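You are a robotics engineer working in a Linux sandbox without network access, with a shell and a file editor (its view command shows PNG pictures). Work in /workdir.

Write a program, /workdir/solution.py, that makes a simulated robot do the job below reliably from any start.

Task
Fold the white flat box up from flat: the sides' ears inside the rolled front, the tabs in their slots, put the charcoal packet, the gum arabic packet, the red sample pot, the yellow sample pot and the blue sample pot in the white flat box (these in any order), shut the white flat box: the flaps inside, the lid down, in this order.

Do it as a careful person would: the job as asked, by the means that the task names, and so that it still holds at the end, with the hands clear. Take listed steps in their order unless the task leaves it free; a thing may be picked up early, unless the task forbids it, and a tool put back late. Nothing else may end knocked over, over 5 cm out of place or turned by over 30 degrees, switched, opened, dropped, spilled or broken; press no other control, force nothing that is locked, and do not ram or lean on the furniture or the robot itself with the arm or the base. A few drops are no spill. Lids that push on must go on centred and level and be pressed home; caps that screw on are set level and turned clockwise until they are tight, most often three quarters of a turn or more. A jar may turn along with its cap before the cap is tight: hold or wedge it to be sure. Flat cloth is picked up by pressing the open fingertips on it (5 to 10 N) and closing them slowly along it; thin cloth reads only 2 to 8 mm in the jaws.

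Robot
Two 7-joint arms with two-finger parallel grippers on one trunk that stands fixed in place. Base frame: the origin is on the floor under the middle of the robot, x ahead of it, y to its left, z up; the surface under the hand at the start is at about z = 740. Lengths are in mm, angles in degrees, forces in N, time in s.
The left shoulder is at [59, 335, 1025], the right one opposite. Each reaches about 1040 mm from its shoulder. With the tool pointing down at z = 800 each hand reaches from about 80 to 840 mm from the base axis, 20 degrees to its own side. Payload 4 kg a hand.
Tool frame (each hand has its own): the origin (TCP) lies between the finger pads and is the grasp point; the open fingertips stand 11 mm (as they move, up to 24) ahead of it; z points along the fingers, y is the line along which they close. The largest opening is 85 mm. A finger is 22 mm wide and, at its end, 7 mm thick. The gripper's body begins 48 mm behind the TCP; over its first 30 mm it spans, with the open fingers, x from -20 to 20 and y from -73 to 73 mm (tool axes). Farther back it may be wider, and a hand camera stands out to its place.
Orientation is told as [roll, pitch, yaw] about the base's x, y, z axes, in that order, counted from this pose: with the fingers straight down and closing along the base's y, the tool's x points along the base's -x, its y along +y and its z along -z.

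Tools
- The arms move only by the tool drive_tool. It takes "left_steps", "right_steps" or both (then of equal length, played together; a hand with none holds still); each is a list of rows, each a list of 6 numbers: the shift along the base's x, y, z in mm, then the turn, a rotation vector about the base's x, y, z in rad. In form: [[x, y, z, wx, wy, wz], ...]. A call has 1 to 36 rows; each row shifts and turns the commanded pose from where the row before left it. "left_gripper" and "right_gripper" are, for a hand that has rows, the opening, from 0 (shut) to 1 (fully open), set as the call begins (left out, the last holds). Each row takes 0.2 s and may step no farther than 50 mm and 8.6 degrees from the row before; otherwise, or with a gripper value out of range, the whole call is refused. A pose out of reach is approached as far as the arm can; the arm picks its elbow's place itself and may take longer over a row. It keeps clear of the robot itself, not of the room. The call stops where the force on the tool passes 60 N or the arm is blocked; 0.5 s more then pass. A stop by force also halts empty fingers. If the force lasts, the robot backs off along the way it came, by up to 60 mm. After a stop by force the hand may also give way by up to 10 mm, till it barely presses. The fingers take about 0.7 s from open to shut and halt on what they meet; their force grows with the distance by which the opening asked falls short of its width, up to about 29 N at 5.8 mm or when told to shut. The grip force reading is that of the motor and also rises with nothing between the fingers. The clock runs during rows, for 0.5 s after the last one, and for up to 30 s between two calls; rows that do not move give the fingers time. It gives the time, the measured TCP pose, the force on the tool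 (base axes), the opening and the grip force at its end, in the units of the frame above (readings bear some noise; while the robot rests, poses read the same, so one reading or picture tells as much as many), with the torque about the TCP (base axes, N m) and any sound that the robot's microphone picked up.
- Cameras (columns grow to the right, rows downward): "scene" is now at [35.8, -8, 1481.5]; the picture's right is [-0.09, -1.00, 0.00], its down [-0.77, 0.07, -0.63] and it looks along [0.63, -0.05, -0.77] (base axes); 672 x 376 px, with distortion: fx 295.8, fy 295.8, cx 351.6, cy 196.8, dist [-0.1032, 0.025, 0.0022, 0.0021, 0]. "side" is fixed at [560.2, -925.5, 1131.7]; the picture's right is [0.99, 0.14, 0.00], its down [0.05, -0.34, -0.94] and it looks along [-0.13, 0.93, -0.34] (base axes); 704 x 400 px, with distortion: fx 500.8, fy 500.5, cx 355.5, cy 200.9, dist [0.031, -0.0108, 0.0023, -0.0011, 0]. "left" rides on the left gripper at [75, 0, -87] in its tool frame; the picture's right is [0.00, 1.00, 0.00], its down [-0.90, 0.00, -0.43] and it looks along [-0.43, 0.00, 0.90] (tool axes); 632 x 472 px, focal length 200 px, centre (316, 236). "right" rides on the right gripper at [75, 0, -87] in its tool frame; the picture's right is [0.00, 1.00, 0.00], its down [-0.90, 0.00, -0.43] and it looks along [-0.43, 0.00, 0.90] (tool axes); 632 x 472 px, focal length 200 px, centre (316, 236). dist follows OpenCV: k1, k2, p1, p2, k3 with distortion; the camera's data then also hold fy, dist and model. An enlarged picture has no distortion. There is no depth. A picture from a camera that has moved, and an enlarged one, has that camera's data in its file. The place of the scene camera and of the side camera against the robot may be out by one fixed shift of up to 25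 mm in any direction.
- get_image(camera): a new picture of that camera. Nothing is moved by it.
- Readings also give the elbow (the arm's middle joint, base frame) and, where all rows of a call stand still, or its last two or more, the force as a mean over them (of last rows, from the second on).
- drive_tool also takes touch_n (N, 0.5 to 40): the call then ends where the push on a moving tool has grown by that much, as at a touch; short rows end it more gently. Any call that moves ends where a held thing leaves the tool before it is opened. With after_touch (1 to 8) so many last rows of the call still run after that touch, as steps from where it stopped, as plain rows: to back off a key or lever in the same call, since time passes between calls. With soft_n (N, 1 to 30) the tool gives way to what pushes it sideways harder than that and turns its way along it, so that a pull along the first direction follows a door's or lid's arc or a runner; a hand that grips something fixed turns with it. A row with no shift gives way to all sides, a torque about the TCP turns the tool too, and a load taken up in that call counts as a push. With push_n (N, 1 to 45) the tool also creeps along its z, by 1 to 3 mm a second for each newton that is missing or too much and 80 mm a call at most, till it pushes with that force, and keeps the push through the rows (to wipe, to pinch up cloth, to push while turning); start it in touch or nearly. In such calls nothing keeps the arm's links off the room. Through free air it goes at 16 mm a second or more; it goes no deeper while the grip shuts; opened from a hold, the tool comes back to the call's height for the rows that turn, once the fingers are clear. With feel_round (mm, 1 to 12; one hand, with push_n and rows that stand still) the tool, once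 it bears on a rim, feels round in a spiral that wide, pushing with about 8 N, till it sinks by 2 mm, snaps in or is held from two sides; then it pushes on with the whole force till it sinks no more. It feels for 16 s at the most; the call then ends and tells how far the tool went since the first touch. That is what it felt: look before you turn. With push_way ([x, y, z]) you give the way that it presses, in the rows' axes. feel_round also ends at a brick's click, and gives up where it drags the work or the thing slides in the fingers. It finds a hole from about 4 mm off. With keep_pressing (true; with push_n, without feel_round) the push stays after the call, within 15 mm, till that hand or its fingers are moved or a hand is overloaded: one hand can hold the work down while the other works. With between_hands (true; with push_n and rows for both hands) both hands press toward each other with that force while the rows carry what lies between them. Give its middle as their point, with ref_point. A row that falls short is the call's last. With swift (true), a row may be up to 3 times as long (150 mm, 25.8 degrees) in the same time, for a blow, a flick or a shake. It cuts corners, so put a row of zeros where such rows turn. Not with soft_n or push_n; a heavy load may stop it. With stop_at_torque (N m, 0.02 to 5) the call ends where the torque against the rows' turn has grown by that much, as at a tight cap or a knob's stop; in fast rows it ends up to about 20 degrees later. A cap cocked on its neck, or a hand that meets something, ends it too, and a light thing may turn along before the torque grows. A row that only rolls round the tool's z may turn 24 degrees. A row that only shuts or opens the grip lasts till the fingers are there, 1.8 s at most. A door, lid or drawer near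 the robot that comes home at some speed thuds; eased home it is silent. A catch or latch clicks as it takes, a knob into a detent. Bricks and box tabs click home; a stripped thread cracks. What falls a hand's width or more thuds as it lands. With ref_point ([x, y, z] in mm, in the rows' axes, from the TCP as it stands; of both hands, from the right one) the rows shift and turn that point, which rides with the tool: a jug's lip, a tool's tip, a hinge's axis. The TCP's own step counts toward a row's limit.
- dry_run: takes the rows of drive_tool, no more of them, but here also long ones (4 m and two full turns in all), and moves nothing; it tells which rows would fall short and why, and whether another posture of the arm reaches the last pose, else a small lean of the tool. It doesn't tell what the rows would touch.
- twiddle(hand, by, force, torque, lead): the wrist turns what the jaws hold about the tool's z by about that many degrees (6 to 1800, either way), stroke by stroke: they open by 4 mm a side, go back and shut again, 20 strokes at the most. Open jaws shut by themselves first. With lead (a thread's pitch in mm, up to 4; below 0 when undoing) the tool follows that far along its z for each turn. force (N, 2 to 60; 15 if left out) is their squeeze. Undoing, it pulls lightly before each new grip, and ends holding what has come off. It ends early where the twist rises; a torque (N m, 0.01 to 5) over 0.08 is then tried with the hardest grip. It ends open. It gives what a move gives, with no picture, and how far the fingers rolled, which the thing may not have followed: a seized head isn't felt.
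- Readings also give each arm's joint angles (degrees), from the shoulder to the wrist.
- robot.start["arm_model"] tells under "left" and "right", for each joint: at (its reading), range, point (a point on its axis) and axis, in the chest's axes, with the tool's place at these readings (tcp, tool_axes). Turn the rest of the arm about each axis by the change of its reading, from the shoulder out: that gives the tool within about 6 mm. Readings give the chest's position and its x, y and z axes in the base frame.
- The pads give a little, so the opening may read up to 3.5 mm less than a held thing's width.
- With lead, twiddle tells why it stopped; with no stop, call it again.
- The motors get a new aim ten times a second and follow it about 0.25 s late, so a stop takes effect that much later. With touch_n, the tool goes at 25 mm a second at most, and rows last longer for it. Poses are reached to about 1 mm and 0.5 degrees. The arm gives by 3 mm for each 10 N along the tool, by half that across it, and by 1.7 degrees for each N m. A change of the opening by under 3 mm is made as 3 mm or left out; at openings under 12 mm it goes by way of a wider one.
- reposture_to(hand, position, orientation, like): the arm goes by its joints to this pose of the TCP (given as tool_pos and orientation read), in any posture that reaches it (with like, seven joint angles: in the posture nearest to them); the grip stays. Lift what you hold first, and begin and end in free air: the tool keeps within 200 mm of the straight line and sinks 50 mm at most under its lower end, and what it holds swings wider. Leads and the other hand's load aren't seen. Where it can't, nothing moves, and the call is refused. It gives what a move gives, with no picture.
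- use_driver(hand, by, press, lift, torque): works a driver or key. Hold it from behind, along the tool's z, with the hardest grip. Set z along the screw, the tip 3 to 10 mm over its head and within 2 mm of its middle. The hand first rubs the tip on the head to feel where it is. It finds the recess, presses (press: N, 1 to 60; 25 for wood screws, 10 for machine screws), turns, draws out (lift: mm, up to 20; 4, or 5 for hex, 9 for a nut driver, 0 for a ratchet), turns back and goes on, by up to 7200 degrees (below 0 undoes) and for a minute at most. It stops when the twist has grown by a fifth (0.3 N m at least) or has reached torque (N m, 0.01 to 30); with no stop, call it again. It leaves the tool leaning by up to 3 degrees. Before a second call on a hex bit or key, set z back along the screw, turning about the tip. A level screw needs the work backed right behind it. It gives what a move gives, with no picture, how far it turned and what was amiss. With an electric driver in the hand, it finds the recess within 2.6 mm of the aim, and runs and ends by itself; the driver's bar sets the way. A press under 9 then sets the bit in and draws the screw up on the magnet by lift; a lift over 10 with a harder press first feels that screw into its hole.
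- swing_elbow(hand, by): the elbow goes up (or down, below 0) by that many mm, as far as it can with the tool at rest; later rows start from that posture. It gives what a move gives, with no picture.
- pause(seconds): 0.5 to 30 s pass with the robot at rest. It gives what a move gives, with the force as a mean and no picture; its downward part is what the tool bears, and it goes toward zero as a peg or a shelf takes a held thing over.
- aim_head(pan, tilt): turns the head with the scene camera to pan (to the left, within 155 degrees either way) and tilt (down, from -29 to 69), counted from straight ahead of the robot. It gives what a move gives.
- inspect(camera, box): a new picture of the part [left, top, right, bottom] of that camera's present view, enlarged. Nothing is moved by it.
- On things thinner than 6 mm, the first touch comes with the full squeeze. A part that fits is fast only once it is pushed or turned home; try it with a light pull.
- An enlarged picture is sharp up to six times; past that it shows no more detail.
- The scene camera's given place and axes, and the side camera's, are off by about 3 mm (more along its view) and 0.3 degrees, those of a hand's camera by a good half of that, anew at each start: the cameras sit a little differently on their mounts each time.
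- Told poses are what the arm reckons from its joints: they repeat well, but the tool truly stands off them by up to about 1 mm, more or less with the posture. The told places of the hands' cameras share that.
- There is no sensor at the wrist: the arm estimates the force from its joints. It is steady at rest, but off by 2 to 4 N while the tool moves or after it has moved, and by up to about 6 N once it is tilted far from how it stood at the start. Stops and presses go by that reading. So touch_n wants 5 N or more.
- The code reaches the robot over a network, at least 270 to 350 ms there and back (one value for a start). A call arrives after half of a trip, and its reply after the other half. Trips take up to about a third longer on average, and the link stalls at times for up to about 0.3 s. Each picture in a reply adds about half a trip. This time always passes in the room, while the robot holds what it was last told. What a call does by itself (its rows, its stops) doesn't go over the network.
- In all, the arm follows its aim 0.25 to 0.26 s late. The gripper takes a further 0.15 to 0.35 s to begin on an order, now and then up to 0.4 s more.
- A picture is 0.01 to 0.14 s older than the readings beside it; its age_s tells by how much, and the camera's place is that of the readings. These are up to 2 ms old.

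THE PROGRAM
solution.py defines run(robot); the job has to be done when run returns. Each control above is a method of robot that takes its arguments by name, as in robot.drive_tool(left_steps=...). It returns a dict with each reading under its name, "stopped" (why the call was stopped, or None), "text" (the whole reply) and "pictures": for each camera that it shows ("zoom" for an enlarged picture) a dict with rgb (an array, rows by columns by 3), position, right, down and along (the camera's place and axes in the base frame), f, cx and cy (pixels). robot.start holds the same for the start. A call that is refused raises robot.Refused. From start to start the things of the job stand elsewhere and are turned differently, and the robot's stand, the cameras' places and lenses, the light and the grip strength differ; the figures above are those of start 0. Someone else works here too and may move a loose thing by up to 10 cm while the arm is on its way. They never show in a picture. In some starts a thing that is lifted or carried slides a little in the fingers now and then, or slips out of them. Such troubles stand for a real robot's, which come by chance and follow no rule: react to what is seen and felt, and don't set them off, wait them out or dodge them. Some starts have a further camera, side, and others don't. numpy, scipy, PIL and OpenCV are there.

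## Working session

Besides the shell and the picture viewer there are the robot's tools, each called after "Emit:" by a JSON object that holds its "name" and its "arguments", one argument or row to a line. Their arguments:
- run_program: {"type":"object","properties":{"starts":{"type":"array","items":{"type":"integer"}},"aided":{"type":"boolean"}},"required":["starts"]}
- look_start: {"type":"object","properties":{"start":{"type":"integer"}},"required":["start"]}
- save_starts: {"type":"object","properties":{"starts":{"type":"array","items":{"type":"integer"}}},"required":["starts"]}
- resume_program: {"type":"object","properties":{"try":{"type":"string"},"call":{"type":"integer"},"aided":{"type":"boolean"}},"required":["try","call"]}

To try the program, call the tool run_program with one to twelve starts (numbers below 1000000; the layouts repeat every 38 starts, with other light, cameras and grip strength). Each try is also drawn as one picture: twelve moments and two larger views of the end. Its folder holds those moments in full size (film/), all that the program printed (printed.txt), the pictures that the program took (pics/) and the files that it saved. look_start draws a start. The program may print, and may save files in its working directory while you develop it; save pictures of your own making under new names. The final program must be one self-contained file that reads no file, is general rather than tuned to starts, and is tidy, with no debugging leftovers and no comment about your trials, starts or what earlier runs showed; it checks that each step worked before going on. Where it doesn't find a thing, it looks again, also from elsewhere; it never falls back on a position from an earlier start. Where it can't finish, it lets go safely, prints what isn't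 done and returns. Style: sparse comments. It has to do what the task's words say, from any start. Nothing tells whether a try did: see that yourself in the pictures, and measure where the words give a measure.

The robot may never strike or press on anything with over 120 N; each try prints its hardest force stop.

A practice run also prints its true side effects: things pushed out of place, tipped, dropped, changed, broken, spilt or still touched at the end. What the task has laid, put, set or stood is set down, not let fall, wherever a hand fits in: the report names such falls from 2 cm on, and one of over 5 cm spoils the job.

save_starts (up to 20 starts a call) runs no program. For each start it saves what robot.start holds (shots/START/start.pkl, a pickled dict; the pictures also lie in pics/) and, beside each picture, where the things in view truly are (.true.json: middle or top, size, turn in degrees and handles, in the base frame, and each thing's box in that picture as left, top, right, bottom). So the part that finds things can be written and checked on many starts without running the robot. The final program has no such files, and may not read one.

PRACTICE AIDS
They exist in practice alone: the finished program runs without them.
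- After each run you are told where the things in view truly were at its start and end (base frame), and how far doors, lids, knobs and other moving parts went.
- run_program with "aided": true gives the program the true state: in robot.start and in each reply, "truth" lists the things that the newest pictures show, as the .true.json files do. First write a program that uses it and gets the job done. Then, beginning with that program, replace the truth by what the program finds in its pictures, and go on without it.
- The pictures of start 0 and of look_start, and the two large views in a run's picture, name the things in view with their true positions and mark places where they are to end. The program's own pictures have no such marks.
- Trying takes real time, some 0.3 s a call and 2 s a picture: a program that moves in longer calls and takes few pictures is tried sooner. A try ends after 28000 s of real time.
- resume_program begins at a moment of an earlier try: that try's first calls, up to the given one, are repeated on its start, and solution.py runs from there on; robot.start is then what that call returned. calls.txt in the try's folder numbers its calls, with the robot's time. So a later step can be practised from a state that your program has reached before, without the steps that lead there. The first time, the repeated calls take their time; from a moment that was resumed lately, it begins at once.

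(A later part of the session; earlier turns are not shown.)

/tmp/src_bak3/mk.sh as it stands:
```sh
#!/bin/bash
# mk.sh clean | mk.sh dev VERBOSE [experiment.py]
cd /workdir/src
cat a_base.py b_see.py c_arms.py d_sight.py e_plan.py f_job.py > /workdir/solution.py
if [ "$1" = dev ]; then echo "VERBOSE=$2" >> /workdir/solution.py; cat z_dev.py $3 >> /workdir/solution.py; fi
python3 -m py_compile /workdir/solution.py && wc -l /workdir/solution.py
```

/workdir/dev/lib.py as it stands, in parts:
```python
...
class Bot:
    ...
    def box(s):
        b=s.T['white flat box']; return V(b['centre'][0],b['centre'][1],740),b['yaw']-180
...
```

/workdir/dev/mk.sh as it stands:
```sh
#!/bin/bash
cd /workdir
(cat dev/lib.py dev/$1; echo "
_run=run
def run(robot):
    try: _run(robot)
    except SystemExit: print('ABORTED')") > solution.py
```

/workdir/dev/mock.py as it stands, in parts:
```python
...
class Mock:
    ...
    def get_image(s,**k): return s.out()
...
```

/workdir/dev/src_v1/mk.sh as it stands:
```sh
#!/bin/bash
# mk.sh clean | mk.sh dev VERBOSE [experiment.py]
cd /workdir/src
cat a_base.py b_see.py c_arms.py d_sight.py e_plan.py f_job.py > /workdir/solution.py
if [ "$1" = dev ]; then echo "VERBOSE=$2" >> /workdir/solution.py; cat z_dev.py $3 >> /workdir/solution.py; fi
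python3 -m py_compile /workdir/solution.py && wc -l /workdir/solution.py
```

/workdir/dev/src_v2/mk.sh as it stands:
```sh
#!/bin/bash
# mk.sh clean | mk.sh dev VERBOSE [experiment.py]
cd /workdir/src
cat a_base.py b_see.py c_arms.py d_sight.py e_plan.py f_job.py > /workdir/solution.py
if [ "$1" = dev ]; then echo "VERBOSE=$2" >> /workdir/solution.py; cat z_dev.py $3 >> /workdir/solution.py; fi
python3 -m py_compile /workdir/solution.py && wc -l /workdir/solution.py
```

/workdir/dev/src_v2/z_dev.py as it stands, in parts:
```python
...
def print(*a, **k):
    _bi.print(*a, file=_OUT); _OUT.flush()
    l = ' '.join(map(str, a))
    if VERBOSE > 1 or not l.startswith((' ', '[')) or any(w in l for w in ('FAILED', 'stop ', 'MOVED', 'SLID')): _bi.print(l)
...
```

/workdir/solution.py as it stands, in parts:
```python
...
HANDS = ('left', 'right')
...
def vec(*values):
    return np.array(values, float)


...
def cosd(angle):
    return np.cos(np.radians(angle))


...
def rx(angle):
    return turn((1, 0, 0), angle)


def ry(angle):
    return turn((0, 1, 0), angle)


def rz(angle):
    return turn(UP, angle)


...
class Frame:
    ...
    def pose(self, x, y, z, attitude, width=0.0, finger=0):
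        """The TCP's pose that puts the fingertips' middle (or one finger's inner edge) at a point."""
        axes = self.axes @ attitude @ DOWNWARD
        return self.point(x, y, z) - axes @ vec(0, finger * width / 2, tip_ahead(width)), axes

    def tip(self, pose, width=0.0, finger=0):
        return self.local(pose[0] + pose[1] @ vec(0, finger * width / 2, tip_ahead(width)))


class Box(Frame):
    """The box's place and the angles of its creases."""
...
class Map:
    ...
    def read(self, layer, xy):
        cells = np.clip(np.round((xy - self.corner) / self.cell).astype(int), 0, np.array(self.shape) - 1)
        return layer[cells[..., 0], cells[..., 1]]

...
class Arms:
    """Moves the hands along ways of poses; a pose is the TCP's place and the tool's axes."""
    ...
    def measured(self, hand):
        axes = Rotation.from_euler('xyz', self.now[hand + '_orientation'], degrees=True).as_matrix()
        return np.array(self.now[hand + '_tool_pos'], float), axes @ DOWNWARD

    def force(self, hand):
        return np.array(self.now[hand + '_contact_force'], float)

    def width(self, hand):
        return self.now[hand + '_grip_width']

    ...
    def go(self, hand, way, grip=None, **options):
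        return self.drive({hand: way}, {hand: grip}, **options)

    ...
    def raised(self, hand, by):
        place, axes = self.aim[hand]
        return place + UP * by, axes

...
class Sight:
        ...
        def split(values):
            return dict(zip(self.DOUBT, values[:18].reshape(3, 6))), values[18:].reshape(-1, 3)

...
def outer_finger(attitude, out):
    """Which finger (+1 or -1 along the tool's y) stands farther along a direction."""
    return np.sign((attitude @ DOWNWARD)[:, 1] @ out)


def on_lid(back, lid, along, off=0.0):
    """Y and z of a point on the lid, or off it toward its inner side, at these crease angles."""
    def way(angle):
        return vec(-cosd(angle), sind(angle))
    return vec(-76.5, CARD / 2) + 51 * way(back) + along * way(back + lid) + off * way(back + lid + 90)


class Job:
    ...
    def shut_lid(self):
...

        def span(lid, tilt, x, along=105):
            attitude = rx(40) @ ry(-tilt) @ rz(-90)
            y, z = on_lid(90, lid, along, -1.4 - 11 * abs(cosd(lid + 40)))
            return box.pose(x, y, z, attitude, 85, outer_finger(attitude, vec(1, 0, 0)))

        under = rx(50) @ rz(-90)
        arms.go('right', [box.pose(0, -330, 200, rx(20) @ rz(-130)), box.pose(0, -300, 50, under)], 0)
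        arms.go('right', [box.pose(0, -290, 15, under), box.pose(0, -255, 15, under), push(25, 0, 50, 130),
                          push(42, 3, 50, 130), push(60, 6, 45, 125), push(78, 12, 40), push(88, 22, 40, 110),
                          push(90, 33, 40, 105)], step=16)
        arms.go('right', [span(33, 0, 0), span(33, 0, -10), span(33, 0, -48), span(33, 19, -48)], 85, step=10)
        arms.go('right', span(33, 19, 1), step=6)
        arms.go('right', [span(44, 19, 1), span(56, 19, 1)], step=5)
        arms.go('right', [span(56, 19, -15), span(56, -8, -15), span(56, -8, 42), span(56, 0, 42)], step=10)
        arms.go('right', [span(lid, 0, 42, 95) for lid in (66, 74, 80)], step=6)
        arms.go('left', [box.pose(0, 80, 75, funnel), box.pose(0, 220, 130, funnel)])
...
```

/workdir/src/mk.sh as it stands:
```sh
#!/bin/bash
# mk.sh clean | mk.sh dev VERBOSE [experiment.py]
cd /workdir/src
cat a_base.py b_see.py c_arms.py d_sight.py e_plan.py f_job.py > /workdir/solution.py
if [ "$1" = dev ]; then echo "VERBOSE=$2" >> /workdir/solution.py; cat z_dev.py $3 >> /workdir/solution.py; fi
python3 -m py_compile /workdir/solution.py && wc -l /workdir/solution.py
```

View /workdir/runs/075_start85/film.png

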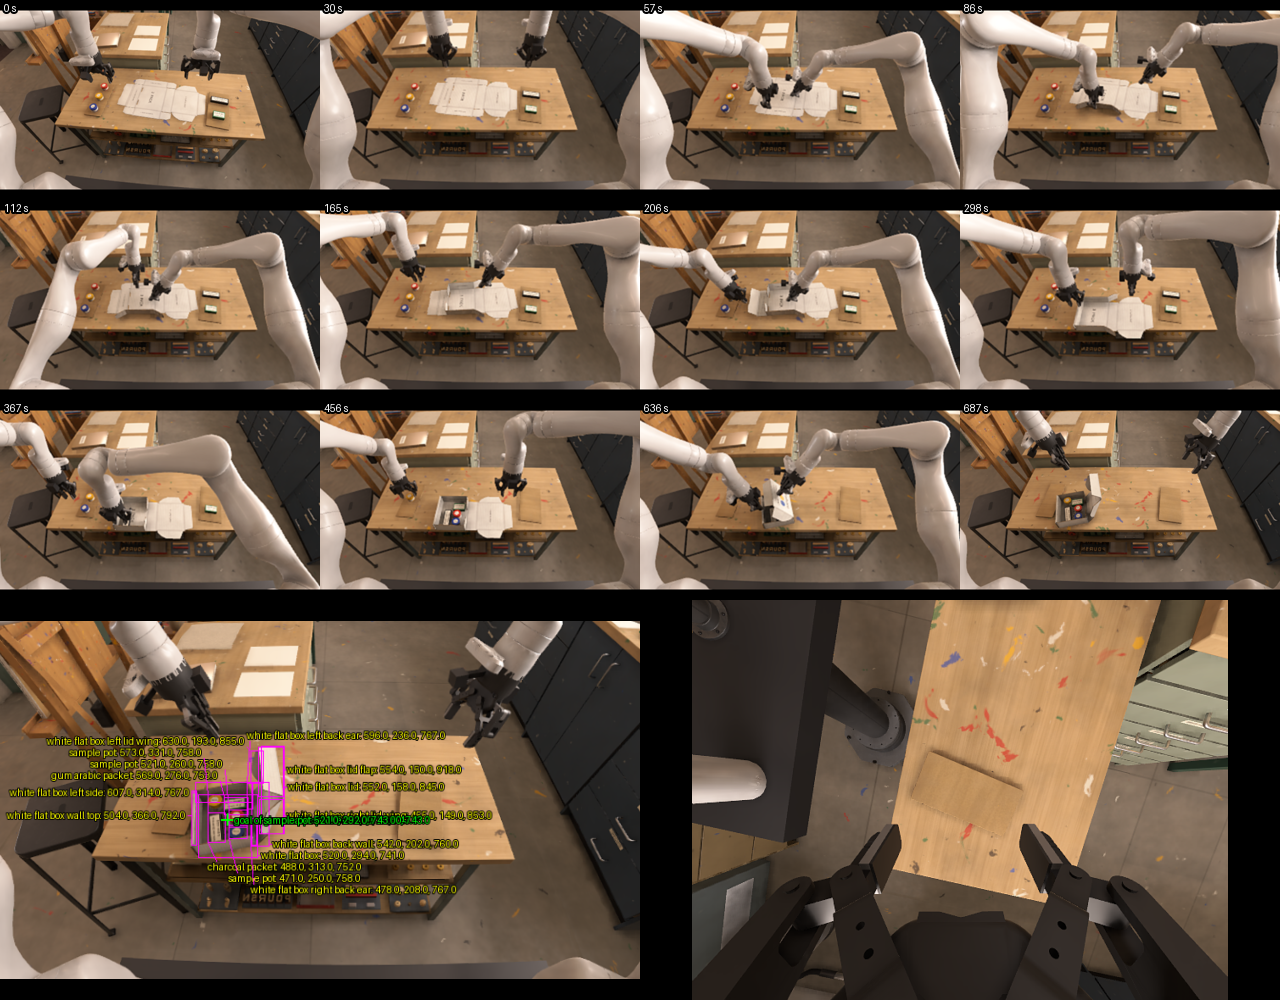

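```bash
cd /workdir; tail -48 runs/075_start85/calls.txt | awk '{printf "%s %s %s; ", $1,$2,substr($4,1,5)}'; ls runs/075_start85/pics | grep png | tail -16 | tr '\n' ' '; ls runs/075_start85/film | tr '\n' ' '
```

```text
310 596.2 drive; 311 598.4 drive; 312 598.7 inspe; 313 599.2 get_i; 314 605.3 repos; 315 607.5 repos; 316 609.4 drive; 317 609.7 inspe; 318 611.2 drive; 319 613.0 drive; 320 613.4 inspe; 321 615.6 drive; 322 617.9 drive; 323 621.9 drive; 324 624.7 drive; 325 628.9 drive; 326 635.8 drive; 327 640.0 drive; 328 642.6 drive; 329 644.3 drive; 330 646.7 drive; 331 650.5 drive; 332 653.0 drive; 333 656.1 drive; 334 657.6 drive; 335 659.6 drive; 336 662.0 drive; 337 664.6 drive; 338 665.0 inspe; 339 665.5 get_i; 340 666.5 inspe; 341 667.0 get_i; 342 667.5 get_i; 343 669.4 drive; 344 671.9 repos; 345 673.7 drive; 346 675.8 repos; 347 676.1 inspe; 348 676.6 get_i; 349 677.1 get_i; 350 678.8 drive; 351 679.8 repos; 352 680.8 drive; 353 681.9 repos; 354 683.7 drive; 355 684.7 drive; 356 686.1 drive; 357 687.2 drive; 334_zoom.png 335_right.png 340_zoom.png 345_zoom.png 355_zoom.png 356_right.png 361_zoom.png 364_zoom.png 383_zoom.png 384_right.png 385_zoom.png 386_left.png 387_right.png 393_zoom.png 394_left.png 395_right.png 00_0s.png 01_30s.png 02_57s.png 03_86s.png 04_112s.png 05_165s.png 06_206s.png 07_298s.png 08_367s.png 09_456s.png 10_636s.png 11_687s.png 
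```

```bash
cd /workdir; src/mk.sh clean >/dev/null; cat >> solution.py <<'EOF'

def run(robot):
    arms = Arms(robot)
    r = robot.get_image(camera='scene')
    T = {t['name']: t for t in r['truth']}
    b = T['white flat box']; box = Box(*b['centre'][:2], b['yaw'] % 360 - 180)
    print('box', box.place, {k[15:]: round(t['now']) for k, t in T.items() if 'now' in t})
    for h in HANDS:
        print(h, 'tip', box.tip(arms.measured(h), arms.width(h)).round(1), 'F', arms.force(h), 'w', arms.width(h), arms.now[h + '_joint angles'], arms.now[h + '_elbow'])
    print(robot.start['text'][:300])
EOF
```

```text
(no output)
```

Emit:
{"name": "resume_program", "arguments": {
  "try": "runs/075_start85",
  "call": 325,
  "aided": true
}}

```text
start 85: the program ran to its end; ended at 630 s after 1 calls; force stops 0; side effects: set box roll is still touched; picture: runs/076_start85/film.png
truly, at the start (base frame, mm): white flat box middle [634.0, 139.0, 741.0], turned 174.0 degrees; charcoal packet middle [628.0, -253.0, 757.0], turned -99.0 degrees; white flat box inside top [633.0, 137.0, 743.0], turned 174.0 degrees; gum arabic packet middle [524.0, -236.0, 758.0], turned -99.0 degrees; sample pot middle [678.0, 434.0, 763.0], turned -94.0 degrees; sample pot middle [598.0, 440.0, 763.0], turned -94.0 degrees; sample pot middle [519.0, 446.0, 763.0], turned -94.0 degrees; white flat box right front ear middle [530.0, 252.0, 741.0], turned to -0.0 degrees (shut 90.0, open 0.0); jar board middle [598.0, 440.0, 744.0], turned -94.0 degrees; white flat box inner wall middle [649.0, 298.0, 741.0], turned to -0.0 degrees (shut 90.0, open 0.0); white flat box wall top middle [646.0, 269.0, 741.0], turned to -0.0 degrees (shut 90.0, open 0.0); white flat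 box right lid wing middle [510.0, -53.0, 741.0], turned to 0.0 degrees (shut 90.0, open 0.0); white flat box front wall middle [644.0, 241.0, 741.0], turned to -0.0 degrees (shut 90.0, open 0.0); white flat box lid middle [614.0, -60.0, 741.0], turned to 0.0 degrees (shut 90.0, open 0.0); white flat box lid flap middle [605.0, -151.0, 741.0], turned to 0.0 degrees (shut 90.0, open 0.0); white flat box right side middle [519.0, 150.0, 741.0], turned to 0.0 degrees (shut 90.0, open 0.0)
truly, at the end (base frame, mm): white flat box middle [517.0, 158.0, 741.0], turned -167.0 degrees; charcoal packet middle [484.0, 176.0, 752.0], turned 14.0 degrees; white flat box inside top [518.0, 156.0, 743.0], turned -167.0 degrees; gum arabic packet middle [565.0, 137.0, 753.0], turned -76.0 degrees; sample pot middle [516.0, 131.0, 758.0], turned -90.0 degrees; sample pot middle [564.0, 195.0, 758.0], turned -92.0 degrees; sample pot middle [469.0, 119.0, 758.0], turned -94.0 degrees; white flat box wall top middle [501.0, 230.0, 792.0], turned to 94.1 degrees (shut 90.0, open 0.0); white flat box lid flap middle [579.0, -105.0, 793.0], turned to 76.3 degrees (shut 90.0, open 0.0); white flat box front wall middle [500.0, 233.0, 767.0], turned to 89.5 degrees (shut 90.0, open 0.0); white flat box inner wall middle [501.0, 226.0, 767.0], turned to 85.1 degrees (shut 90.0, open 0.0); white flat box right front ear middle [442.0, 216.0, 767.0], turned to 89.6 degrees (shut 90.0, open 0.0); white flat box left front ear middle [559.0, 243.0, 767.0], turned to 89.6 degrees (shut 90.0, open 0.0); goods board middle [573.0, -244.0, 744.0], turned -99.0 degrees; white flat box lid middle [562.0, -34.0, 762.0], turned to -2.6 degrees (shut 90.0, open 0.0); white flat box right side middle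 [430.0, 138.0, 767.0], turned to 89.8 degrees (shut 90.0, open 0.0)
truly, parts that move: white flat box right front ear turns from 90 (shut) to 0 (open) degrees: -0 at the start, -49.5 to 158.5 on the way, 89.6 at the end; white flat box inner wall turns from 90 (shut) to 0 (open) degrees: -0 at the start, -1.2 to 108.2 on the way, 85.1 at the end; white flat box wall top turns from 90 (shut) to 0 (open) degrees: -0 at the start, -0.1 to 120.7 on the way, 94.1 at the end; white flat box right lid wing turns from 90 (shut) to 0 (open) degrees: 0 at the start, 0 to 102.1 on the way, 51.9 at the end; white flat box front wall turns from 90 (shut) to 0 (open) degrees: -0 at the start, -0 to 91.2 on the way, 89.5 at the end; white flat box lid turns from 90 (shut) to 0 (open) degrees: 0 at the start, -2.6 to 13.3 on the way, -2.6 at the end; white flat box lid flap turns from 90 (shut) to 0 (open) degrees: 0 at the start, 0 to 170.1 on the way, 76.3 at the end; white flat box right side turns from 90 (shut) to 0 (open) degrees: 0 at the start, 0 to 152.9 on the way, 89.8 at the end
box [517. 158.  13.] {'wall top': 94, 'lid flap': 76, 'front wall': 90, 'inner wall': 85, 'right front ear': 90, 'left front ear': 90, 'lid': -3, 'right side': 90}
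left tip [-3.4 75.9 53.5] F [-0.9  0.5 24.4] w 0.0 [-19.8, 38.7, -31.2, 110.5, 8.7, 30.0, -115.2] [303.0, 424.1, 1354.9]
right tip [  -0.7 -299.    51.2] F [ 1.7 -0.1  2. ] w 0.0 [-32.3, 79.3, -64.9, 74.0, 16.9, 60.0, 92.5] [404.1, -558.0, 1108.1]
clock: 628.9
left_tool_pos: [495.0, 237.3, 816.3]
left_orientation: [0.5, -15.5, -76.9]
left_contact_force: [-0.9, 0.5, 24.4]
left_moment: [-0.03, -0.11, -0.11]
left_grip_width: 0.0
left_finger_force: 27.1
left_joint angles: [-19.8, 38.7, -31.2, 110.5, 8.7, 30.0, -115.2]
left_elbow: [303.0, 424.1, 1
```

```bash
cd /workdir; src/mk.sh clean >/dev/null; cat > /tmp/probe.py <<'EOF'

def run(robot):
    arms = Arms(robot)
    T = {}
    def state(tag):
        r = robot.get_image(camera='scene'); T.update({t['name']: t for t in r['truth']})
        b = T['white flat box']; now = Box(*b['centre'][:2], b['yaw'] % 360 - 180)
        print(tag, 'box', now.place, {k[15:]: round(t['now']) for k, t in T.items() if k[15:] in ('lid', 'back wall', 'right back ear', 'left back ear', 'left lid wing', 'right lid wing')}.values(),
              *[f'{h[0]} {now.tip(arms.measured(h), arms.width(h)).round(1)} F{(arms.force(h) @ now.axes).round()}' for h in HANDS])
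        return now
    box = state('start')
    print([k[15:] for k in T if k[15:] in ('lid', 'back wall', 'right back ear', 'left back ear', 'left lid wing', 'right lid wing')])
    def push(back, lid, slant, along=120):
        y, z = on_lid(back, lid, along, -1.4 - 11 * abs(cosd(back + lid + slant - 90)))
        return box.pose(0, y, z, rx(slant) @ rz(-90))
    under = rx(50) @ rz(-90)
    for k, p in enumerate([box.pose(0, -290, 15, under), box.pose(0, -255, 15, under), push(25, 0, 50, 130),
                          push(42, 3, 50, 130), push(60, 6, 45, 125), push(78, 12, 40), push(88, 22, 40, 110), push(90, 33, 40, 105)]):
        r = arms.go('right', p, step=16); state(k)
        print([l for l in r['text'].split('\n') if 'reach' in l], arms.now['right_joint angles'], arms.now['right_elbow'])
    print([k[15:] for k in T if k[15:] in ('lid', 'back wall', 'right back ear', 'left back ear', 'left lid wing', 'right lid wing')])
EOF
cat /tmp/probe.py >> solution.py
```

```text
(no output)
```

Emit:
{"name": "resume_program", "arguments": {
  "try": "runs/075_start85",
  "call": 325,
  "aided": true
}}

```text
start 85: the program ran to its end; ended at 646 s after 17 calls; force stops 0; side effects: set box roll is still touched; set box lid is still touched; picture: runs/077_start85/film.png
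truly, at the start (base frame, mm): white flat box middle [634.0, 139.0, 741.0], turned 174.0 degrees; charcoal packet middle [628.0, -253.0, 757.0], turned -99.0 degrees; white flat box inside top [633.0, 137.0, 743.0], turned 174.0 degrees; gum arabic packet middle [524.0, -236.0, 758.0], turned -99.0 degrees; sample pot middle [678.0, 434.0, 763.0], turned -94.0 degrees; sample pot middle [598.0, 440.0, 763.0], turned -94.0 degrees; sample pot middle [519.0, 446.0, 763.0], turned -94.0 degrees; white flat box right front ear middle [530.0, 252.0, 741.0], turned to -0.0 degrees (shut 90.0, open 0.0); jar board middle [598.0, 440.0, 744.0], turned -94.0 degrees; white flat box inner wall middle [649.0, 298.0, 741.0], turned to -0.0 degrees (shut 90.0, open 0.0); white flat box wall top middle [646.0, 269.0, 741.0], turned to -0.0 degrees (shut 90.0, open 0.0); white flat box right lid wing middle [510.0, -53.0, 741.0], turned to 0.0 degrees (shut 90.0, open 0.0); white flat box front wall middle [644.0, 241.0, 741.0], turned to -0.0 degrees (shut 90.0, open 0.0); white flat box lid middle [614.0, -60.0, 741.0], turned to 0.0 degrees (shut 90.0, open 0.0); white flat box lid flap middle [605.0, -151.0, 741.0], turned to 0.0 degrees (shut 90.0, open 0.0); white flat box right side middle [519.0, 150.0, 741.0], turned to 0.0 degrees (shut 90.0, open 0.0)
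truly, at the end (base frame, mm): white flat box middle [517.0, 158.0, 742.0], turned -167.0 degrees; charcoal packet middle [485.0, 176.0, 752.0], turned 14.0 degrees; white flat box inside top [518.0, 156.0, 743.0], turned -167.0 degrees; gum arabic packet middle [565.0, 137.0, 753.0], turned -76.0 degrees; sample pot middle [516.0, 131.0, 759.0], turned -90.0 degrees; sample pot middle [564.0, 195.0, 759.0], turned -92.0 degrees; sample pot middle [469.0, 119.0, 759.0], turned -94.0 degrees; white flat box wall top middle [501.0, 230.0, 792.0], turned to 94.1 degrees (shut 90.0, open 0.0); white flat box lid middle [526.0, 122.0, 853.0], turned to 32.5 degrees (shut 90.0, open 0.0); white flat box front wall middle [500.0, 233.0, 767.0], turned to 89.5 degrees (shut 90.0, open 0.0); white flat box inner wall middle [501.0, 226.0, 767.0], turned to 85.1 degrees (shut 90.0, open 0.0); white flat box lid flap middle [512.0, 180.0, 906.0], turned to 76.3 degrees (shut 90.0, open 0.0); white flat box left lid wing middle [603.0, 159.0, 845.0], turned to 91.5 degrees (shut 90.0, open 0.0); white flat box right lid wing middle [428.0, 114.0, 847.0], turned to 51.7 degrees (shut 90.0, open 0.0); white flat box right side middle [431.0, 138.0, 767.0], turned to 89.8 degrees (shut 90.0, open 0.0); white flat box left side middle [604.0, 178.0, 767.0], turned to 89.7 degrees (shut 90.0, open 0.0)
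truly, parts that move: white flat box right front ear turns from 90 (shut) to 0 (open) degrees: -0 at the start, -0 to -0 on the way, -0 at the end; white flat box inner wall turns from 90 (shut) to 0 (open) degrees: -0 at the start, -0 to 85.1 on the way, 85.1 at the end; white flat box wall top turns from 90 (shut) to 0 (open) degrees: -0 at the start, -0 to 94.1 on the way, 94.1 at the end; white flat box right lid wing turns from 90 (shut) to 0 (open) degrees: 0 at the start, 0 to 51.8 on the way, 51.7 at the end; white flat box front wall turns from 90 (shut) to 0 (open) degrees: -0 at the start, -0 to 89.5 on the way, 89.5 at the end; white flat box lid turns from 90 (shut) to 0 (open) degrees: 0 at the start, -2.6 to 32.7 on the way, 32.5 at the end; white flat box lid flap turns from 90 (shut) to 0 (open) degrees: 0 at the start, 0 to 76.3 on the way, 76.3 at the end; white flat box right side turns from 90 (shut) to 0 (open) degrees: 0 at the start, 0 to 89.8 on the way, 89.8 at the end
start box [517. 158.  13.] dict_values([-3, 92]) l [-3.4 75.9 53.5] F[-1.  1. 24.] r [  -0.7 -299.    51.2] F[ 2. -0.  2.]
['lid', 'left lid wing']
0 box [517. 158.  13.] dict_values([-3, 92]) l [-3.4 75.9 53.5] F[-1.  1. 25.] r [  -0.3 -290.    14.4] F[ 2. -0.  0.]
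[] [-31.2, 82.5, -63.3, 74.0, 18.1, 57.1, 93.9] [412.0, -553.1, 1084.9]
1 box [517. 158.  13.] dict_values([-2, 92, 52]) l [-3.4 75.9 53.5] F[-1.  1. 25.] r [ 2.000e-01 -2.547e+02  1.430e+01] F[ 2. -0. -0.]
[] [-28.7, 81.8, -62.9, 76.8, 17.8, 52.4, 91.3] [419.9, -537.1, 1090.0]
2 box [517. 158.  13.] dict_values([2, 92, 52]) l [-3.4 75.9 53.5] F[-1.  1. 24.] r [-1.000e-01 -2.458e+02  6.700e+01] F[ 2. -1. -0.]
[] [-28.6, 76.7, -64.9, 78.1, 15.6, 54.0, 88.1] [413.9, -533.2, 1127.1]
3 box [517. 158.  13.] dict_values([7, 92, 52]) l [-3.4 76.2 53.5] F[-1.  2. 25.] r [  -0.3 -215.4  118. ] F[ 1. -0. -1.]
[] [-26.4, 71.5, -66.6, 79.0, 13.2, 54.2, 83.7] [411.9, -515.1, 1164.0]
4 box [517. 158.  13.] dict_values([10, 92, 52]) l [-3.4 76.4 53.4] F[-1.  2. 25.] r [  -0.3 -163.9  154.1] F[2. 0. 0.]
[] [-19.3, 63.8, -65.1, 79.3, 12.7, 52.6, 75.7] [411.0, -463.1, 1215.8]
5 box [517. 158.  13.] dict_values([10, 92, 52]) l [-3.3 76.1 53.5] F[-1.  1. 24.] r [ 1.000e-01 -9.740e+01  1.709e+02] F[ 2. -2. -0.]
[] [-8.7, 58.6, -61.3, 76.5, 13.4, 51.9, 67.2] [411.1, -392.0, 1249.0]
6 box [517. 158.  13.] dict_values([19, 92, 52]) l [-3.3 76.  53.5] F[-1.  1. 24.] r [ -0.3 -47.6 157.5] F[ 2. -3.  1.]
[] [-2.6, 59.6, -59.2, 75.6, 13.8, 48.2, 64.1] [419.0, -354.9, 1242.9]
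7 box [517. 158.  13.] dict_values([33, 92, 52]) l [-3.3 76.2 53.4] F[-1.  1. 24.] r [ -0.6 -23.4 142. ] F[ 1. -2.  0.]
[] [0.2, 61.5, -59.0, 74.9, 16.0, 46.2, 61.9] [427.1, -337.0, 1231.0]
['lid', 'left lid wing', 'right lid wing']
```

```bash
cd /workdir; python3 - <<'EOF'
from PIL import Image
a=Image.open('runs/075_start85/film/10_636s.png').convert('RGB'); b=Image.open('runs/077_start85/film/'+sorted(__import__('os').listdir('runs/077_start85/film'))[-1]).convert('RGB')
print(a.size,b.size)
w,h=a.size
box=(int(w*.25),int(h*.15),int(w*.7),int(h*.75))
im=Image.new('RGB',(1300,490))
im.paste(a.crop(box).resize((650,490),Image.LANCZOS),(0,0)); im.paste(b.crop(box).resize((650,490),Image.LANCZOS),(650,0)); im.save('t.png')
EOF
src/mk.sh clean >/dev/null; python3 - <<'EOF'
s=open('/tmp/probe.py').read()
s=s[:s.index("    def push")]
open('/workdir/solution.py','a').write(s+"    print([l for l in robot.start['text'].split('\\n') if 'reach' in l or 'stop' in l or 'heard' in l])\n")
EOF
```

```text
(640, 400) (640, 400)
```

View /workdir/t.png

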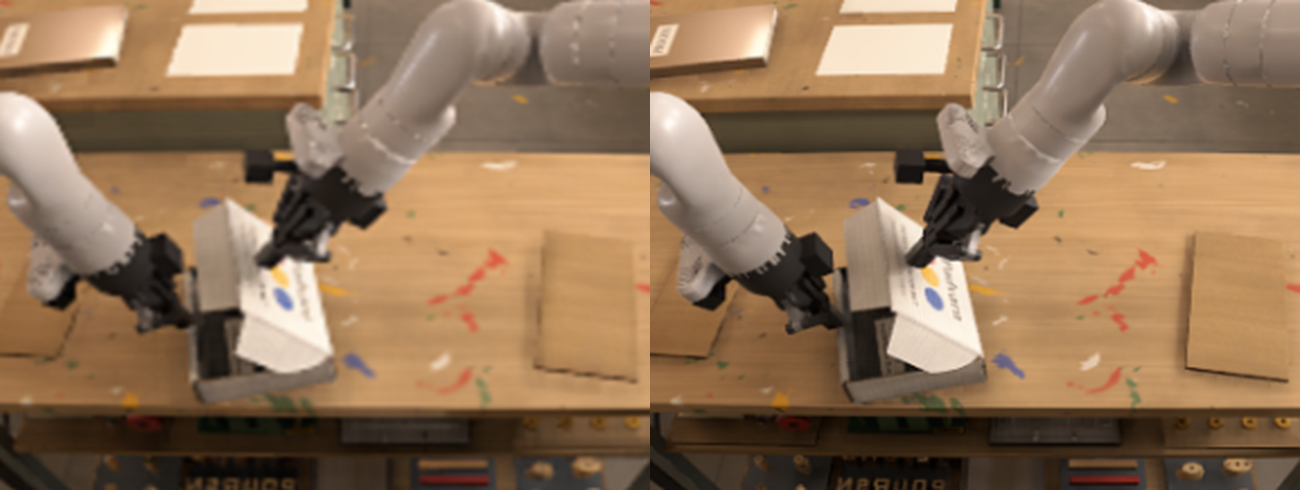

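Emit:
{"name": "resume_program", "arguments": {
  "try": "runs/075_start85",
  "call": 329,
  "aided": true
}}

```text
start 85: the program ran to its end; ended at 645 s after 1 calls; force stops 0; side effects: set box roll is still touched; set box right dust is still touched; picture: runs/078_start85/film.png
truly, at the start (base frame, mm): white flat box middle [634.0, 139.0, 741.0], turned 174.0 degrees; charcoal packet middle [628.0, -253.0, 757.0], turned -99.0 degrees; white flat box inside top [633.0, 137.0, 743.0], turned 174.0 degrees; gum arabic packet middle [524.0, -236.0, 758.0], turned -99.0 degrees; sample pot middle [678.0, 434.0, 763.0], turned -94.0 degrees; sample pot middle [598.0, 440.0, 763.0], turned -94.0 degrees; sample pot middle [519.0, 446.0, 763.0], turned -94.0 degrees; white flat box right front ear middle [530.0, 252.0, 741.0], turned to -0.0 degrees (shut 90.0, open 0.0); jar board middle [598.0, 440.0, 744.0], turned -94.0 degrees; white flat box inner wall middle [649.0, 298.0, 741.0], turned to -0.0 degrees (shut 90.0, open 0.0); white flat box wall top middle [646.0, 269.0, 741.0], turned to -0.0 degrees (shut 90.0, open 0.0); white flat box right lid wing middle [510.0, -53.0, 741.0], turned to 0.0 degrees (shut 90.0, open 0.0); white flat box front wall middle [644.0, 241.0, 741.0], turned to -0.0 degrees (shut 90.0, open 0.0); white flat box lid middle [614.0, -60.0, 741.0], turned to 0.0 degrees (shut 90.0, open 0.0); white flat box lid flap middle [605.0, -151.0, 741.0], turned to 0.0 degrees (shut 90.0, open 0.0); white flat box right side middle [519.0, 150.0, 741.0], turned to 0.0 degrees (shut 90.0, open 0.0)
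truly, at the end (base frame, mm): white flat box middle [523.0, 162.0, 741.0], turned -167.0 degrees; charcoal packet middle [490.0, 180.0, 752.0], turned 14.0 degrees; gum arabic packet middle [571.0, 141.0, 753.0], turned -76.0 degrees; sample pot middle [522.0, 135.0, 758.0], turned -90.0 degrees; sample pot middle [570.0, 199.0, 758.0], turned -92.0 degrees; sample pot middle [475.0, 123.0, 758.0], turned -94.0 degrees; white flat box wall top middle [506.0, 233.0, 792.0], turned to 94.1 degrees (shut 90.0, open 0.0); white flat box right lid wing middle [440.0, 126.0, 840.0], turned to 76.8 degrees (shut 90.0, open 0.0); white flat box front wall middle [505.0, 237.0, 767.0], turned to 89.5 degrees (shut 90.0, open 0.0); white flat box inner wall middle [507.0, 230.0, 767.0], turned to 85.1 degrees (shut 90.0, open 0.0); white flat box lid middle [531.0, 130.0, 849.0], turned to 37.3 degrees (shut 90.0, open 0.0); white flat box right front ear middle [448.0, 219.0, 767.0], turned to 89.6 degrees (shut 90.0, open 0.0); white flat box lid flap middle [516.0, 192.0, 897.0], turned to 76.3 degrees (shut 90.0, open 0.0); white flat box right side middle [436.0, 141.0, 767.0], turned to 89.8 degrees (shut 90.0, open 0.0); white flat box right back ear middle [481.0, 77.0, 767.0], turned to 90.0 degrees (shut 90.0, open 0.0); white flat box back wall middle [541.0, 87.0, 767.0], turned to 90.5 degrees (shut 90.0, open 0.0)
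truly, parts that move: white flat box right front ear turns from 90 (shut) to 0 (open) degrees: -0 at the start, -0 to 89.6 on the way, 89.6 at the end; white flat box inner wall turns from 90 (shut) to 0 (open) degrees: -0 at the start, -0 to 85.1 on the way, 85.1 at the end; white flat box wall top turns from 90 (shut) to 0 (open) degrees: -0 at the start, -0 to 94.1 on the way, 94.1 at the end; white flat box right lid wing turns from 90 (shut) to 0 (open) degrees: 0 at the start, 0 to 89.6 on the way, 76.8 at the end; white flat box front wall turns from 90 (shut) to 0 (open) degrees: -0 at the start, -0 to 89.5 on the way, 89.5 at the end; white flat box lid turns from 90 (shut) to 0 (open) degrees: 0 at the start, -2.6 to 37.3 on the way, 37.3 at the end; white flat box lid flap turns from 90 (shut) to 0 (open) degrees: 0 at the start, 0 to 76.3 on the way, 76.3 at the end; white flat box right side turns from 90 (shut) to 0 (open) degrees: 0 at the start, 0 to 89.8 on the way, 89.8 at the end
start box [523. 162.  13.] dict_values([77, 37, 90, 90]) l [-9.8 74.6 54.2] F[-1.  2.  4.] r [-50.4  -8.1 126.5] F[1. 0. 2.]
['right lid wing', 'lid', 'right back ear', 'back wall']
['stopped in row 3 (right hand): the held thing left the tool; the commanded pose is now the measured one']
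```

```bash
cd /workdir; grep -c "left the tool" runs/0[56]*/dev.txt | grep -v ":0" | head -3; src/mk.sh clean >/dev/null; python3 - <<'EOF'
s=open('/tmp/probe.py').read()
s=s[:s.index("    def push")]
open('/workdir/solution.py','a').write(s+'''
    def span(lid, tilt, x, along=105):
        attitude = rx(40) @ ry(-tilt) @ rz(-90)
        y, z = on_lid(90, lid, along, -1.4 - 11 * abs(cosd(lid + 40)))
        return box.pose(x, y, z, attitude, 85, outer_finger(attitude, vec(1, 0, 0)))
    arms.go('left', arms.aim['left'], push_n=26, push_way=[0, 0, -1], keep_pressing=True, wait=2); state('kept')
    call = arms.call
    def logged(control, **a):
        r = call(control, **a); print('  ', r['stopped'], arms.force('left'), arms.width('right')); return r
    arms.call = logged
    arms.go('right', [span(44, 19, 1), span(56, 19, 1)], step=5); state('56')
    arms.go('right', [span(56, 19, -15), span(56, -8, -15), span(56, -8, 42), span(56, 0, 42)], step=10); state('over')
    arms.go('right', arms.raised('right', 60)); arms.go('right', [box.pose(0, -200, 150, rx(20) @ rz(-90)), box.pose(0, -200, 30, rx(20) @ rz(-90))], 0)
    arms.go('right', arms.raised('right', -50), touch_n=6); state('touched')
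''')
EOF
```

```text
(no output)
```

Emit:
{"name": "resume_program", "arguments": {
  "try": "runs/075_start85",
  "call": 328,
  "aided": true
}}

```text
start 85: the program ran to its end; ended at 661 s after 12 calls; force stops 0; side effects: set box roll is still touched; picture: runs/079_start85/film.png
truly, at the start (base frame, mm): white flat box middle [634.0, 139.0, 741.0], turned 174.0 degrees; charcoal packet middle [628.0, -253.0, 757.0], turned -99.0 degrees; white flat box inside top [633.0, 137.0, 743.0], turned 174.0 degrees; gum arabic packet middle [524.0, -236.0, 758.0], turned -99.0 degrees; sample pot middle [678.0, 434.0, 763.0], turned -94.0 degrees; sample pot middle [598.0, 440.0, 763.0], turned -94.0 degrees; sample pot middle [519.0, 446.0, 763.0], turned -94.0 degrees; white flat box right front ear middle [530.0, 252.0, 741.0], turned to -0.0 degrees (shut 90.0, open 0.0); jar board middle [598.0, 440.0, 744.0], turned -94.0 degrees; white flat box inner wall middle [649.0, 298.0, 741.0], turned to -0.0 degrees (shut 90.0, open 0.0); white flat box wall top middle [646.0, 269.0, 741.0], turned to -0.0 degrees (shut 90.0, open 0.0); white flat box right lid wing middle [510.0, -53.0, 741.0], turned to 0.0 degrees (shut 90.0, open 0.0); white flat box front wall middle [644.0, 241.0, 741.0], turned to -0.0 degrees (shut 90.0, open 0.0); white flat box lid middle [614.0, -60.0, 741.0], turned to 0.0 degrees (shut 90.0, open 0.0); white flat box lid flap middle [605.0, -151.0, 741.0], turned to 0.0 degrees (shut 90.0, open 0.0); white flat box right side middle [519.0, 150.0, 741.0], turned to 0.0 degrees (shut 90.0, open 0.0)
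truly, at the end (base frame, mm): white flat box middle [519.0, 158.0, 741.0], turned -166.0 degrees; charcoal packet middle [486.0, 176.0, 752.0], turned 14.0 degrees; white flat box inside top [519.0, 156.0, 743.0], turned -166.0 degrees; gum arabic packet middle [566.0, 137.0, 753.0], turned -76.0 degrees; sample pot middle [518.0, 131.0, 758.0], turned -89.0 degrees; sample pot middle [566.0, 195.0, 758.0], turned -91.0 degrees; sample pot middle [471.0, 119.0, 758.0], turned -94.0 degrees; white flat box wall top middle [501.0, 229.0, 792.0], turned to 94.2 degrees (shut 90.0, open 0.0); white flat box front wall middle [501.0, 233.0, 767.0], turned to 89.5 degrees (shut 90.0, open 0.0); white flat box inner wall middle [502.0, 226.0, 767.0], turned to 85.0 degrees (shut 90.0, open 0.0); white flat box back wall middle [541.0, 67.0, 760.0], turned to 47.5 degrees (shut 90.0, open 0.0); white flat box lid middle [549.0, 33.0, 849.0], turned to 28.6 degrees (shut 90.0, open 0.0); white flat box right side middle [432.0, 137.0, 767.0], turned to 89.7 degrees (shut 90.0, open 0.0); white flat box left side middle [605.0, 179.0, 767.0], turned to 89.8 degrees (shut 90.0, open 0.0); white flat box right back ear middle [477.0, 72.0, 767.0], turned to 87.9 degrees (shut 90.0, open 0.0); white flat box left back ear middle [595.0, 101.0, 767.0], turned to 89.5 degrees (shut 90.0, open 0.0)
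truly, parts that move: white flat box right front ear turns from 90 (shut) to 0 (open) degrees: -0 at the start, -0 to -0 on the way, -0 at the end; white flat box inner wall turns from 90 (shut) to 0 (open) degrees: -0 at the start, -0 to 85.1 on the way, 85 at the end; white flat box wall top turns from 90 (shut) to 0 (open) degrees: -0 at the start, -0 to 94.2 on the way, 94.2 at the end; white flat box right lid wing turns from 90 (shut) to 0 (open) degrees: 0 at the start, 0 to 104 on the way, 57.1 at the end; white flat box front wall turns from 90 (shut) to 0 (open) degrees: -0 at the start, -0 to 90.3 on the way, 89.5 at the end; white flat box lid turns from 90 (shut) to 0 (open) degrees: 0 at the start, -2.6 to 55.8 on the way, 28.6 at the end; white flat box lid flap turns from 90 (shut) to 0 (open) degrees: 0 at the start, 0 to 76.4 on the way, 76.4 at the end; white flat box right side turns from 90 (shut) to 0 (open) degrees: 0 at the start, 0 to 89.8 on the way, 89.7 at the end
start box [518. 158.  13.] dict_values([90, 33, 90]) l [-4.2 76.2 53.4] F[ 0.  1. 25.] r [-45.6 -12.9 132.6] F[-5.  0.  1.]
['right lid wing', 'lid', 'right back ear']
kept box [518. 158.  14.] dict_values([90, 33, 90]) l [-2.7 76.1 53.4] F[-1.  1. 28.] r [-45.4 -12.4 132.6] F[-5.  0.  1.]
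   stopped in row 3 (right hand): the held thing left the tool; the commanded pose is now the measured one [-0.9  1.1 27.4] 85.2
   None [-1.7  3.2 25.8] 85.6
56 box [519. 158.  14.] dict_values([104, 54, 90, 92]) l [-3.2 77.1 52.9] F[-1.  4. 26.] r [-39.5  16.  101.4] F[-4. -4.  2.]
   None [ 0.   0.6 25.1] 85.2
over box [519. 158.  14.] dict_values([88, 56, 90, 92, 90]) l [-3.1 76.6 53. ] F[ 0.  1. 25.] r [  0.2   8.7 113.5] F[ 1. -0.  1.]
   None [-0.3  0.8 26.3] 85.2
   None [-0.2  0.9 26.1] 0.0
   stopped in row 2 (right hand): the force on the tool changed by as much as was asked; the commanded pose now lies on the row's line, as far along as the tool got [-0.3  1.  26.4] 0.0
touched box [519. 158.  14.] dict_values([88, 29, 88, 92, 48, 90]) l [-3.1 76.8 52.9] F[-0.  1. 26.] r [  -2.9 -199.9    4.3] F[1. 1. 1.]
```

```bash
cd /workdir; ls; ls src dev | head -80; cat src/mk.sh; wc -l src/*.py; grep -n "def shut_lid" -A75 src/f_job.py
```

```text
__pycache__
dev
dev.txt
geo.py
m0.png
m1.png
pics
runs
shots
solution.py
src
start0
t.png
dev:
drop.py
e1.py
e10.py
e11.py
e12.py
e13.py
e14.py
e15.py
e16.py
e17.py
e18.py
e19.py
e2.py
e20.py
e21.py
e22.py
e23.py
e3.py
e4.py
e5.py
e6.py
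e7.py
e8.py
e9.py
ex.sh
lay.py
lib.py
mk.sh
mock.py
mock2.py
mont.py
pl.py
slip.py
solution_v1.py
solution_v2.py
src_v1
src_v2
sub.py
tables.pkl
u.py

src:
a_base.py
b_see.py
c_arms.py
d_sight.py
e_plan.py
f_job.py
mk.sh
z_dev.py
#!/bin/bash
# mk.sh clean | mk.sh dev VERBOSE [experiment.py]
cd /workdir/src
cat a_base.py b_see.py c_arms.py d_sight.py e_plan.py f_job.py > /workdir/solution.py
if [ "$1" = dev ]; then echo "VERBOSE=$2" >> /workdir/solution.py; cat z_dev.py $3 >> /workdir/solution.py; fi
python3 -m py_compile /workdir/solution.py && wc -l /workdir/solution.py
  164 src/a_base.py
  295 src/b_see.py
  122 src/c_arms.py
  118 src/d_sight.py
   79 src/e_plan.py
  708 src/f_job.py
  117 src/z_dev.py
 1603 total
644:    def shut_lid(self):
645-        """The left hand pins the front and funnels the flap in; the right swings the lid and tucks the near wing."""
646-        arms, funnel = self.arms, rx(-15) @ rz(270)
647-        arms.repose('left', self.box.pose(20, 180, 150, rz(270)))
648-        arms.repose('right', self.box.pose(20, -280, 150, rz(180)))
649-        arms.go('left', self.box.pose(0, 75, 85, funnel), 0)
650-        self.look()
651-        box = self.box
652-        arms.go('left', [box.pose(0, 75, z, funnel) for z in (80, 58)])
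653-        arms.go('left', loaded('left', box.pose(0, 75, 54.6, funnel), 26), step=5, wait=1)
654-        if self.has_moved():
655-            raise Blocked('the box has moved')
656-        self.lift_lid()
657-
658-        def push(back, lid, slant, along=120):
659-            y, z = on_lid(back, lid, along, -1.4 - 11 * abs(cosd(back + lid + slant - 90)))
660-            return box.pose(0, y, z, rx(slant) @ rz(-90))
661-
662-        def span(lid, tilt, x, along=105):
663-            attitude = rx(40) @ ry(-tilt) @ rz(-90)
664-            y, z = on_lid(90, lid, along, -1.4 - 11 * abs(cosd(lid + 40)))
665-            return box.pose(x, y, z, attitude, 85, outer_finger(attitude, vec(1, 0, 0)))
666-
667-        under = rx(50) @ rz(-90)
668-        arms.go('right', [box.pose(0, -330, 200, rx(20) @ rz(-130)), box.pose(0, -300, 50, under)], 0)
669-        arms.go('right', [box.pose(0, -290, 15, under), box.pose(0, -255, 15, under), push(25, 0, 50, 130),
670-                          push(42, 3, 50, 130), push(60, 6, 45, 125), push(78, 12, 40), push(88, 22, 40, 110),
671-                          push(90, 33, 40, 105)], step=16)
672-        arms.go('right', [span(33, 0, 0), span(33, 0, -10), span(33, 0, -48), span(33, 19, -48)], 85, step=10)
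673-        arms.go('right', span(33, 19, 1), step=6)
674-        arms.go('right', [span(44, 19, 1), span(56, 19, 1)], step=5)
675-        arms.go('right', [span(56, 19, -15), span(56, -8, -15), span(56, -8, 42), span(56, 0, 42)], step=10)
676-        arms.go('right', [span(lid, 0, 42, 95) for lid in (66, 74, 80)], step=6)
677-        arms.go('left', [box.pose(0, 80, 75, funnel), box.pose(0, 220, 130, funnel)])
678-        arms.go('right', [span(lid, 0, 42, 95) for lid in (88, 96)], step=5, wait=1)
679-        arms.go('right', arms.raised('right', 100), step=15)
680-        arms.go('right', box.pose(0, -220, 200, rx(20) @ rz(-90)))
681-        self.box = self.box.bent({'back': 90, 'flap': 91, 'near wing': 89, 'far wing': 90})
682-        if self.crease('lid', 90, 'right') < 84:
683-            raise Failed('the lid does not stay down')
684-        return True
685-
686-    def shut_box(self):
687-        for name, to, least in (('far wing', 132, 82), ('near wing', 98, 36), ('flap', 132, 78)):
688-            self.insist('shift the box', self.make_room, name)
689-            self.insist(f"fold the lid's {name} up", self.bend_lid_part, name, to, least)
690-        self.insist('shift the box', self.make_room, 'shutting')
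691-        self.insist('shut the lid', self.shut_lid)
692-
693-
694-def run(robot):
695-    job = Job(robot)
696-    stages = [('find the things', job.survey), ('fold the box', job.fold_box),
697-              ('pack the box', job.pack_box), ('shut the box', job.shut_box)]
698-    for k, (_, stage) in enumerate(stages):
699-        try:
700-            stage()
701-        except Exception as trouble:
702-            print(f'Stopped: {trouble}. Not done:', ', '.join(name for name, _ in stages[k:]))
703-            try:
704-                job.let_go()
705-            except Failed as further:
706-                print(f'The hands could not be cleared: {further}')
707-            return
708-    print('The box is folded, packed and shut.')
```

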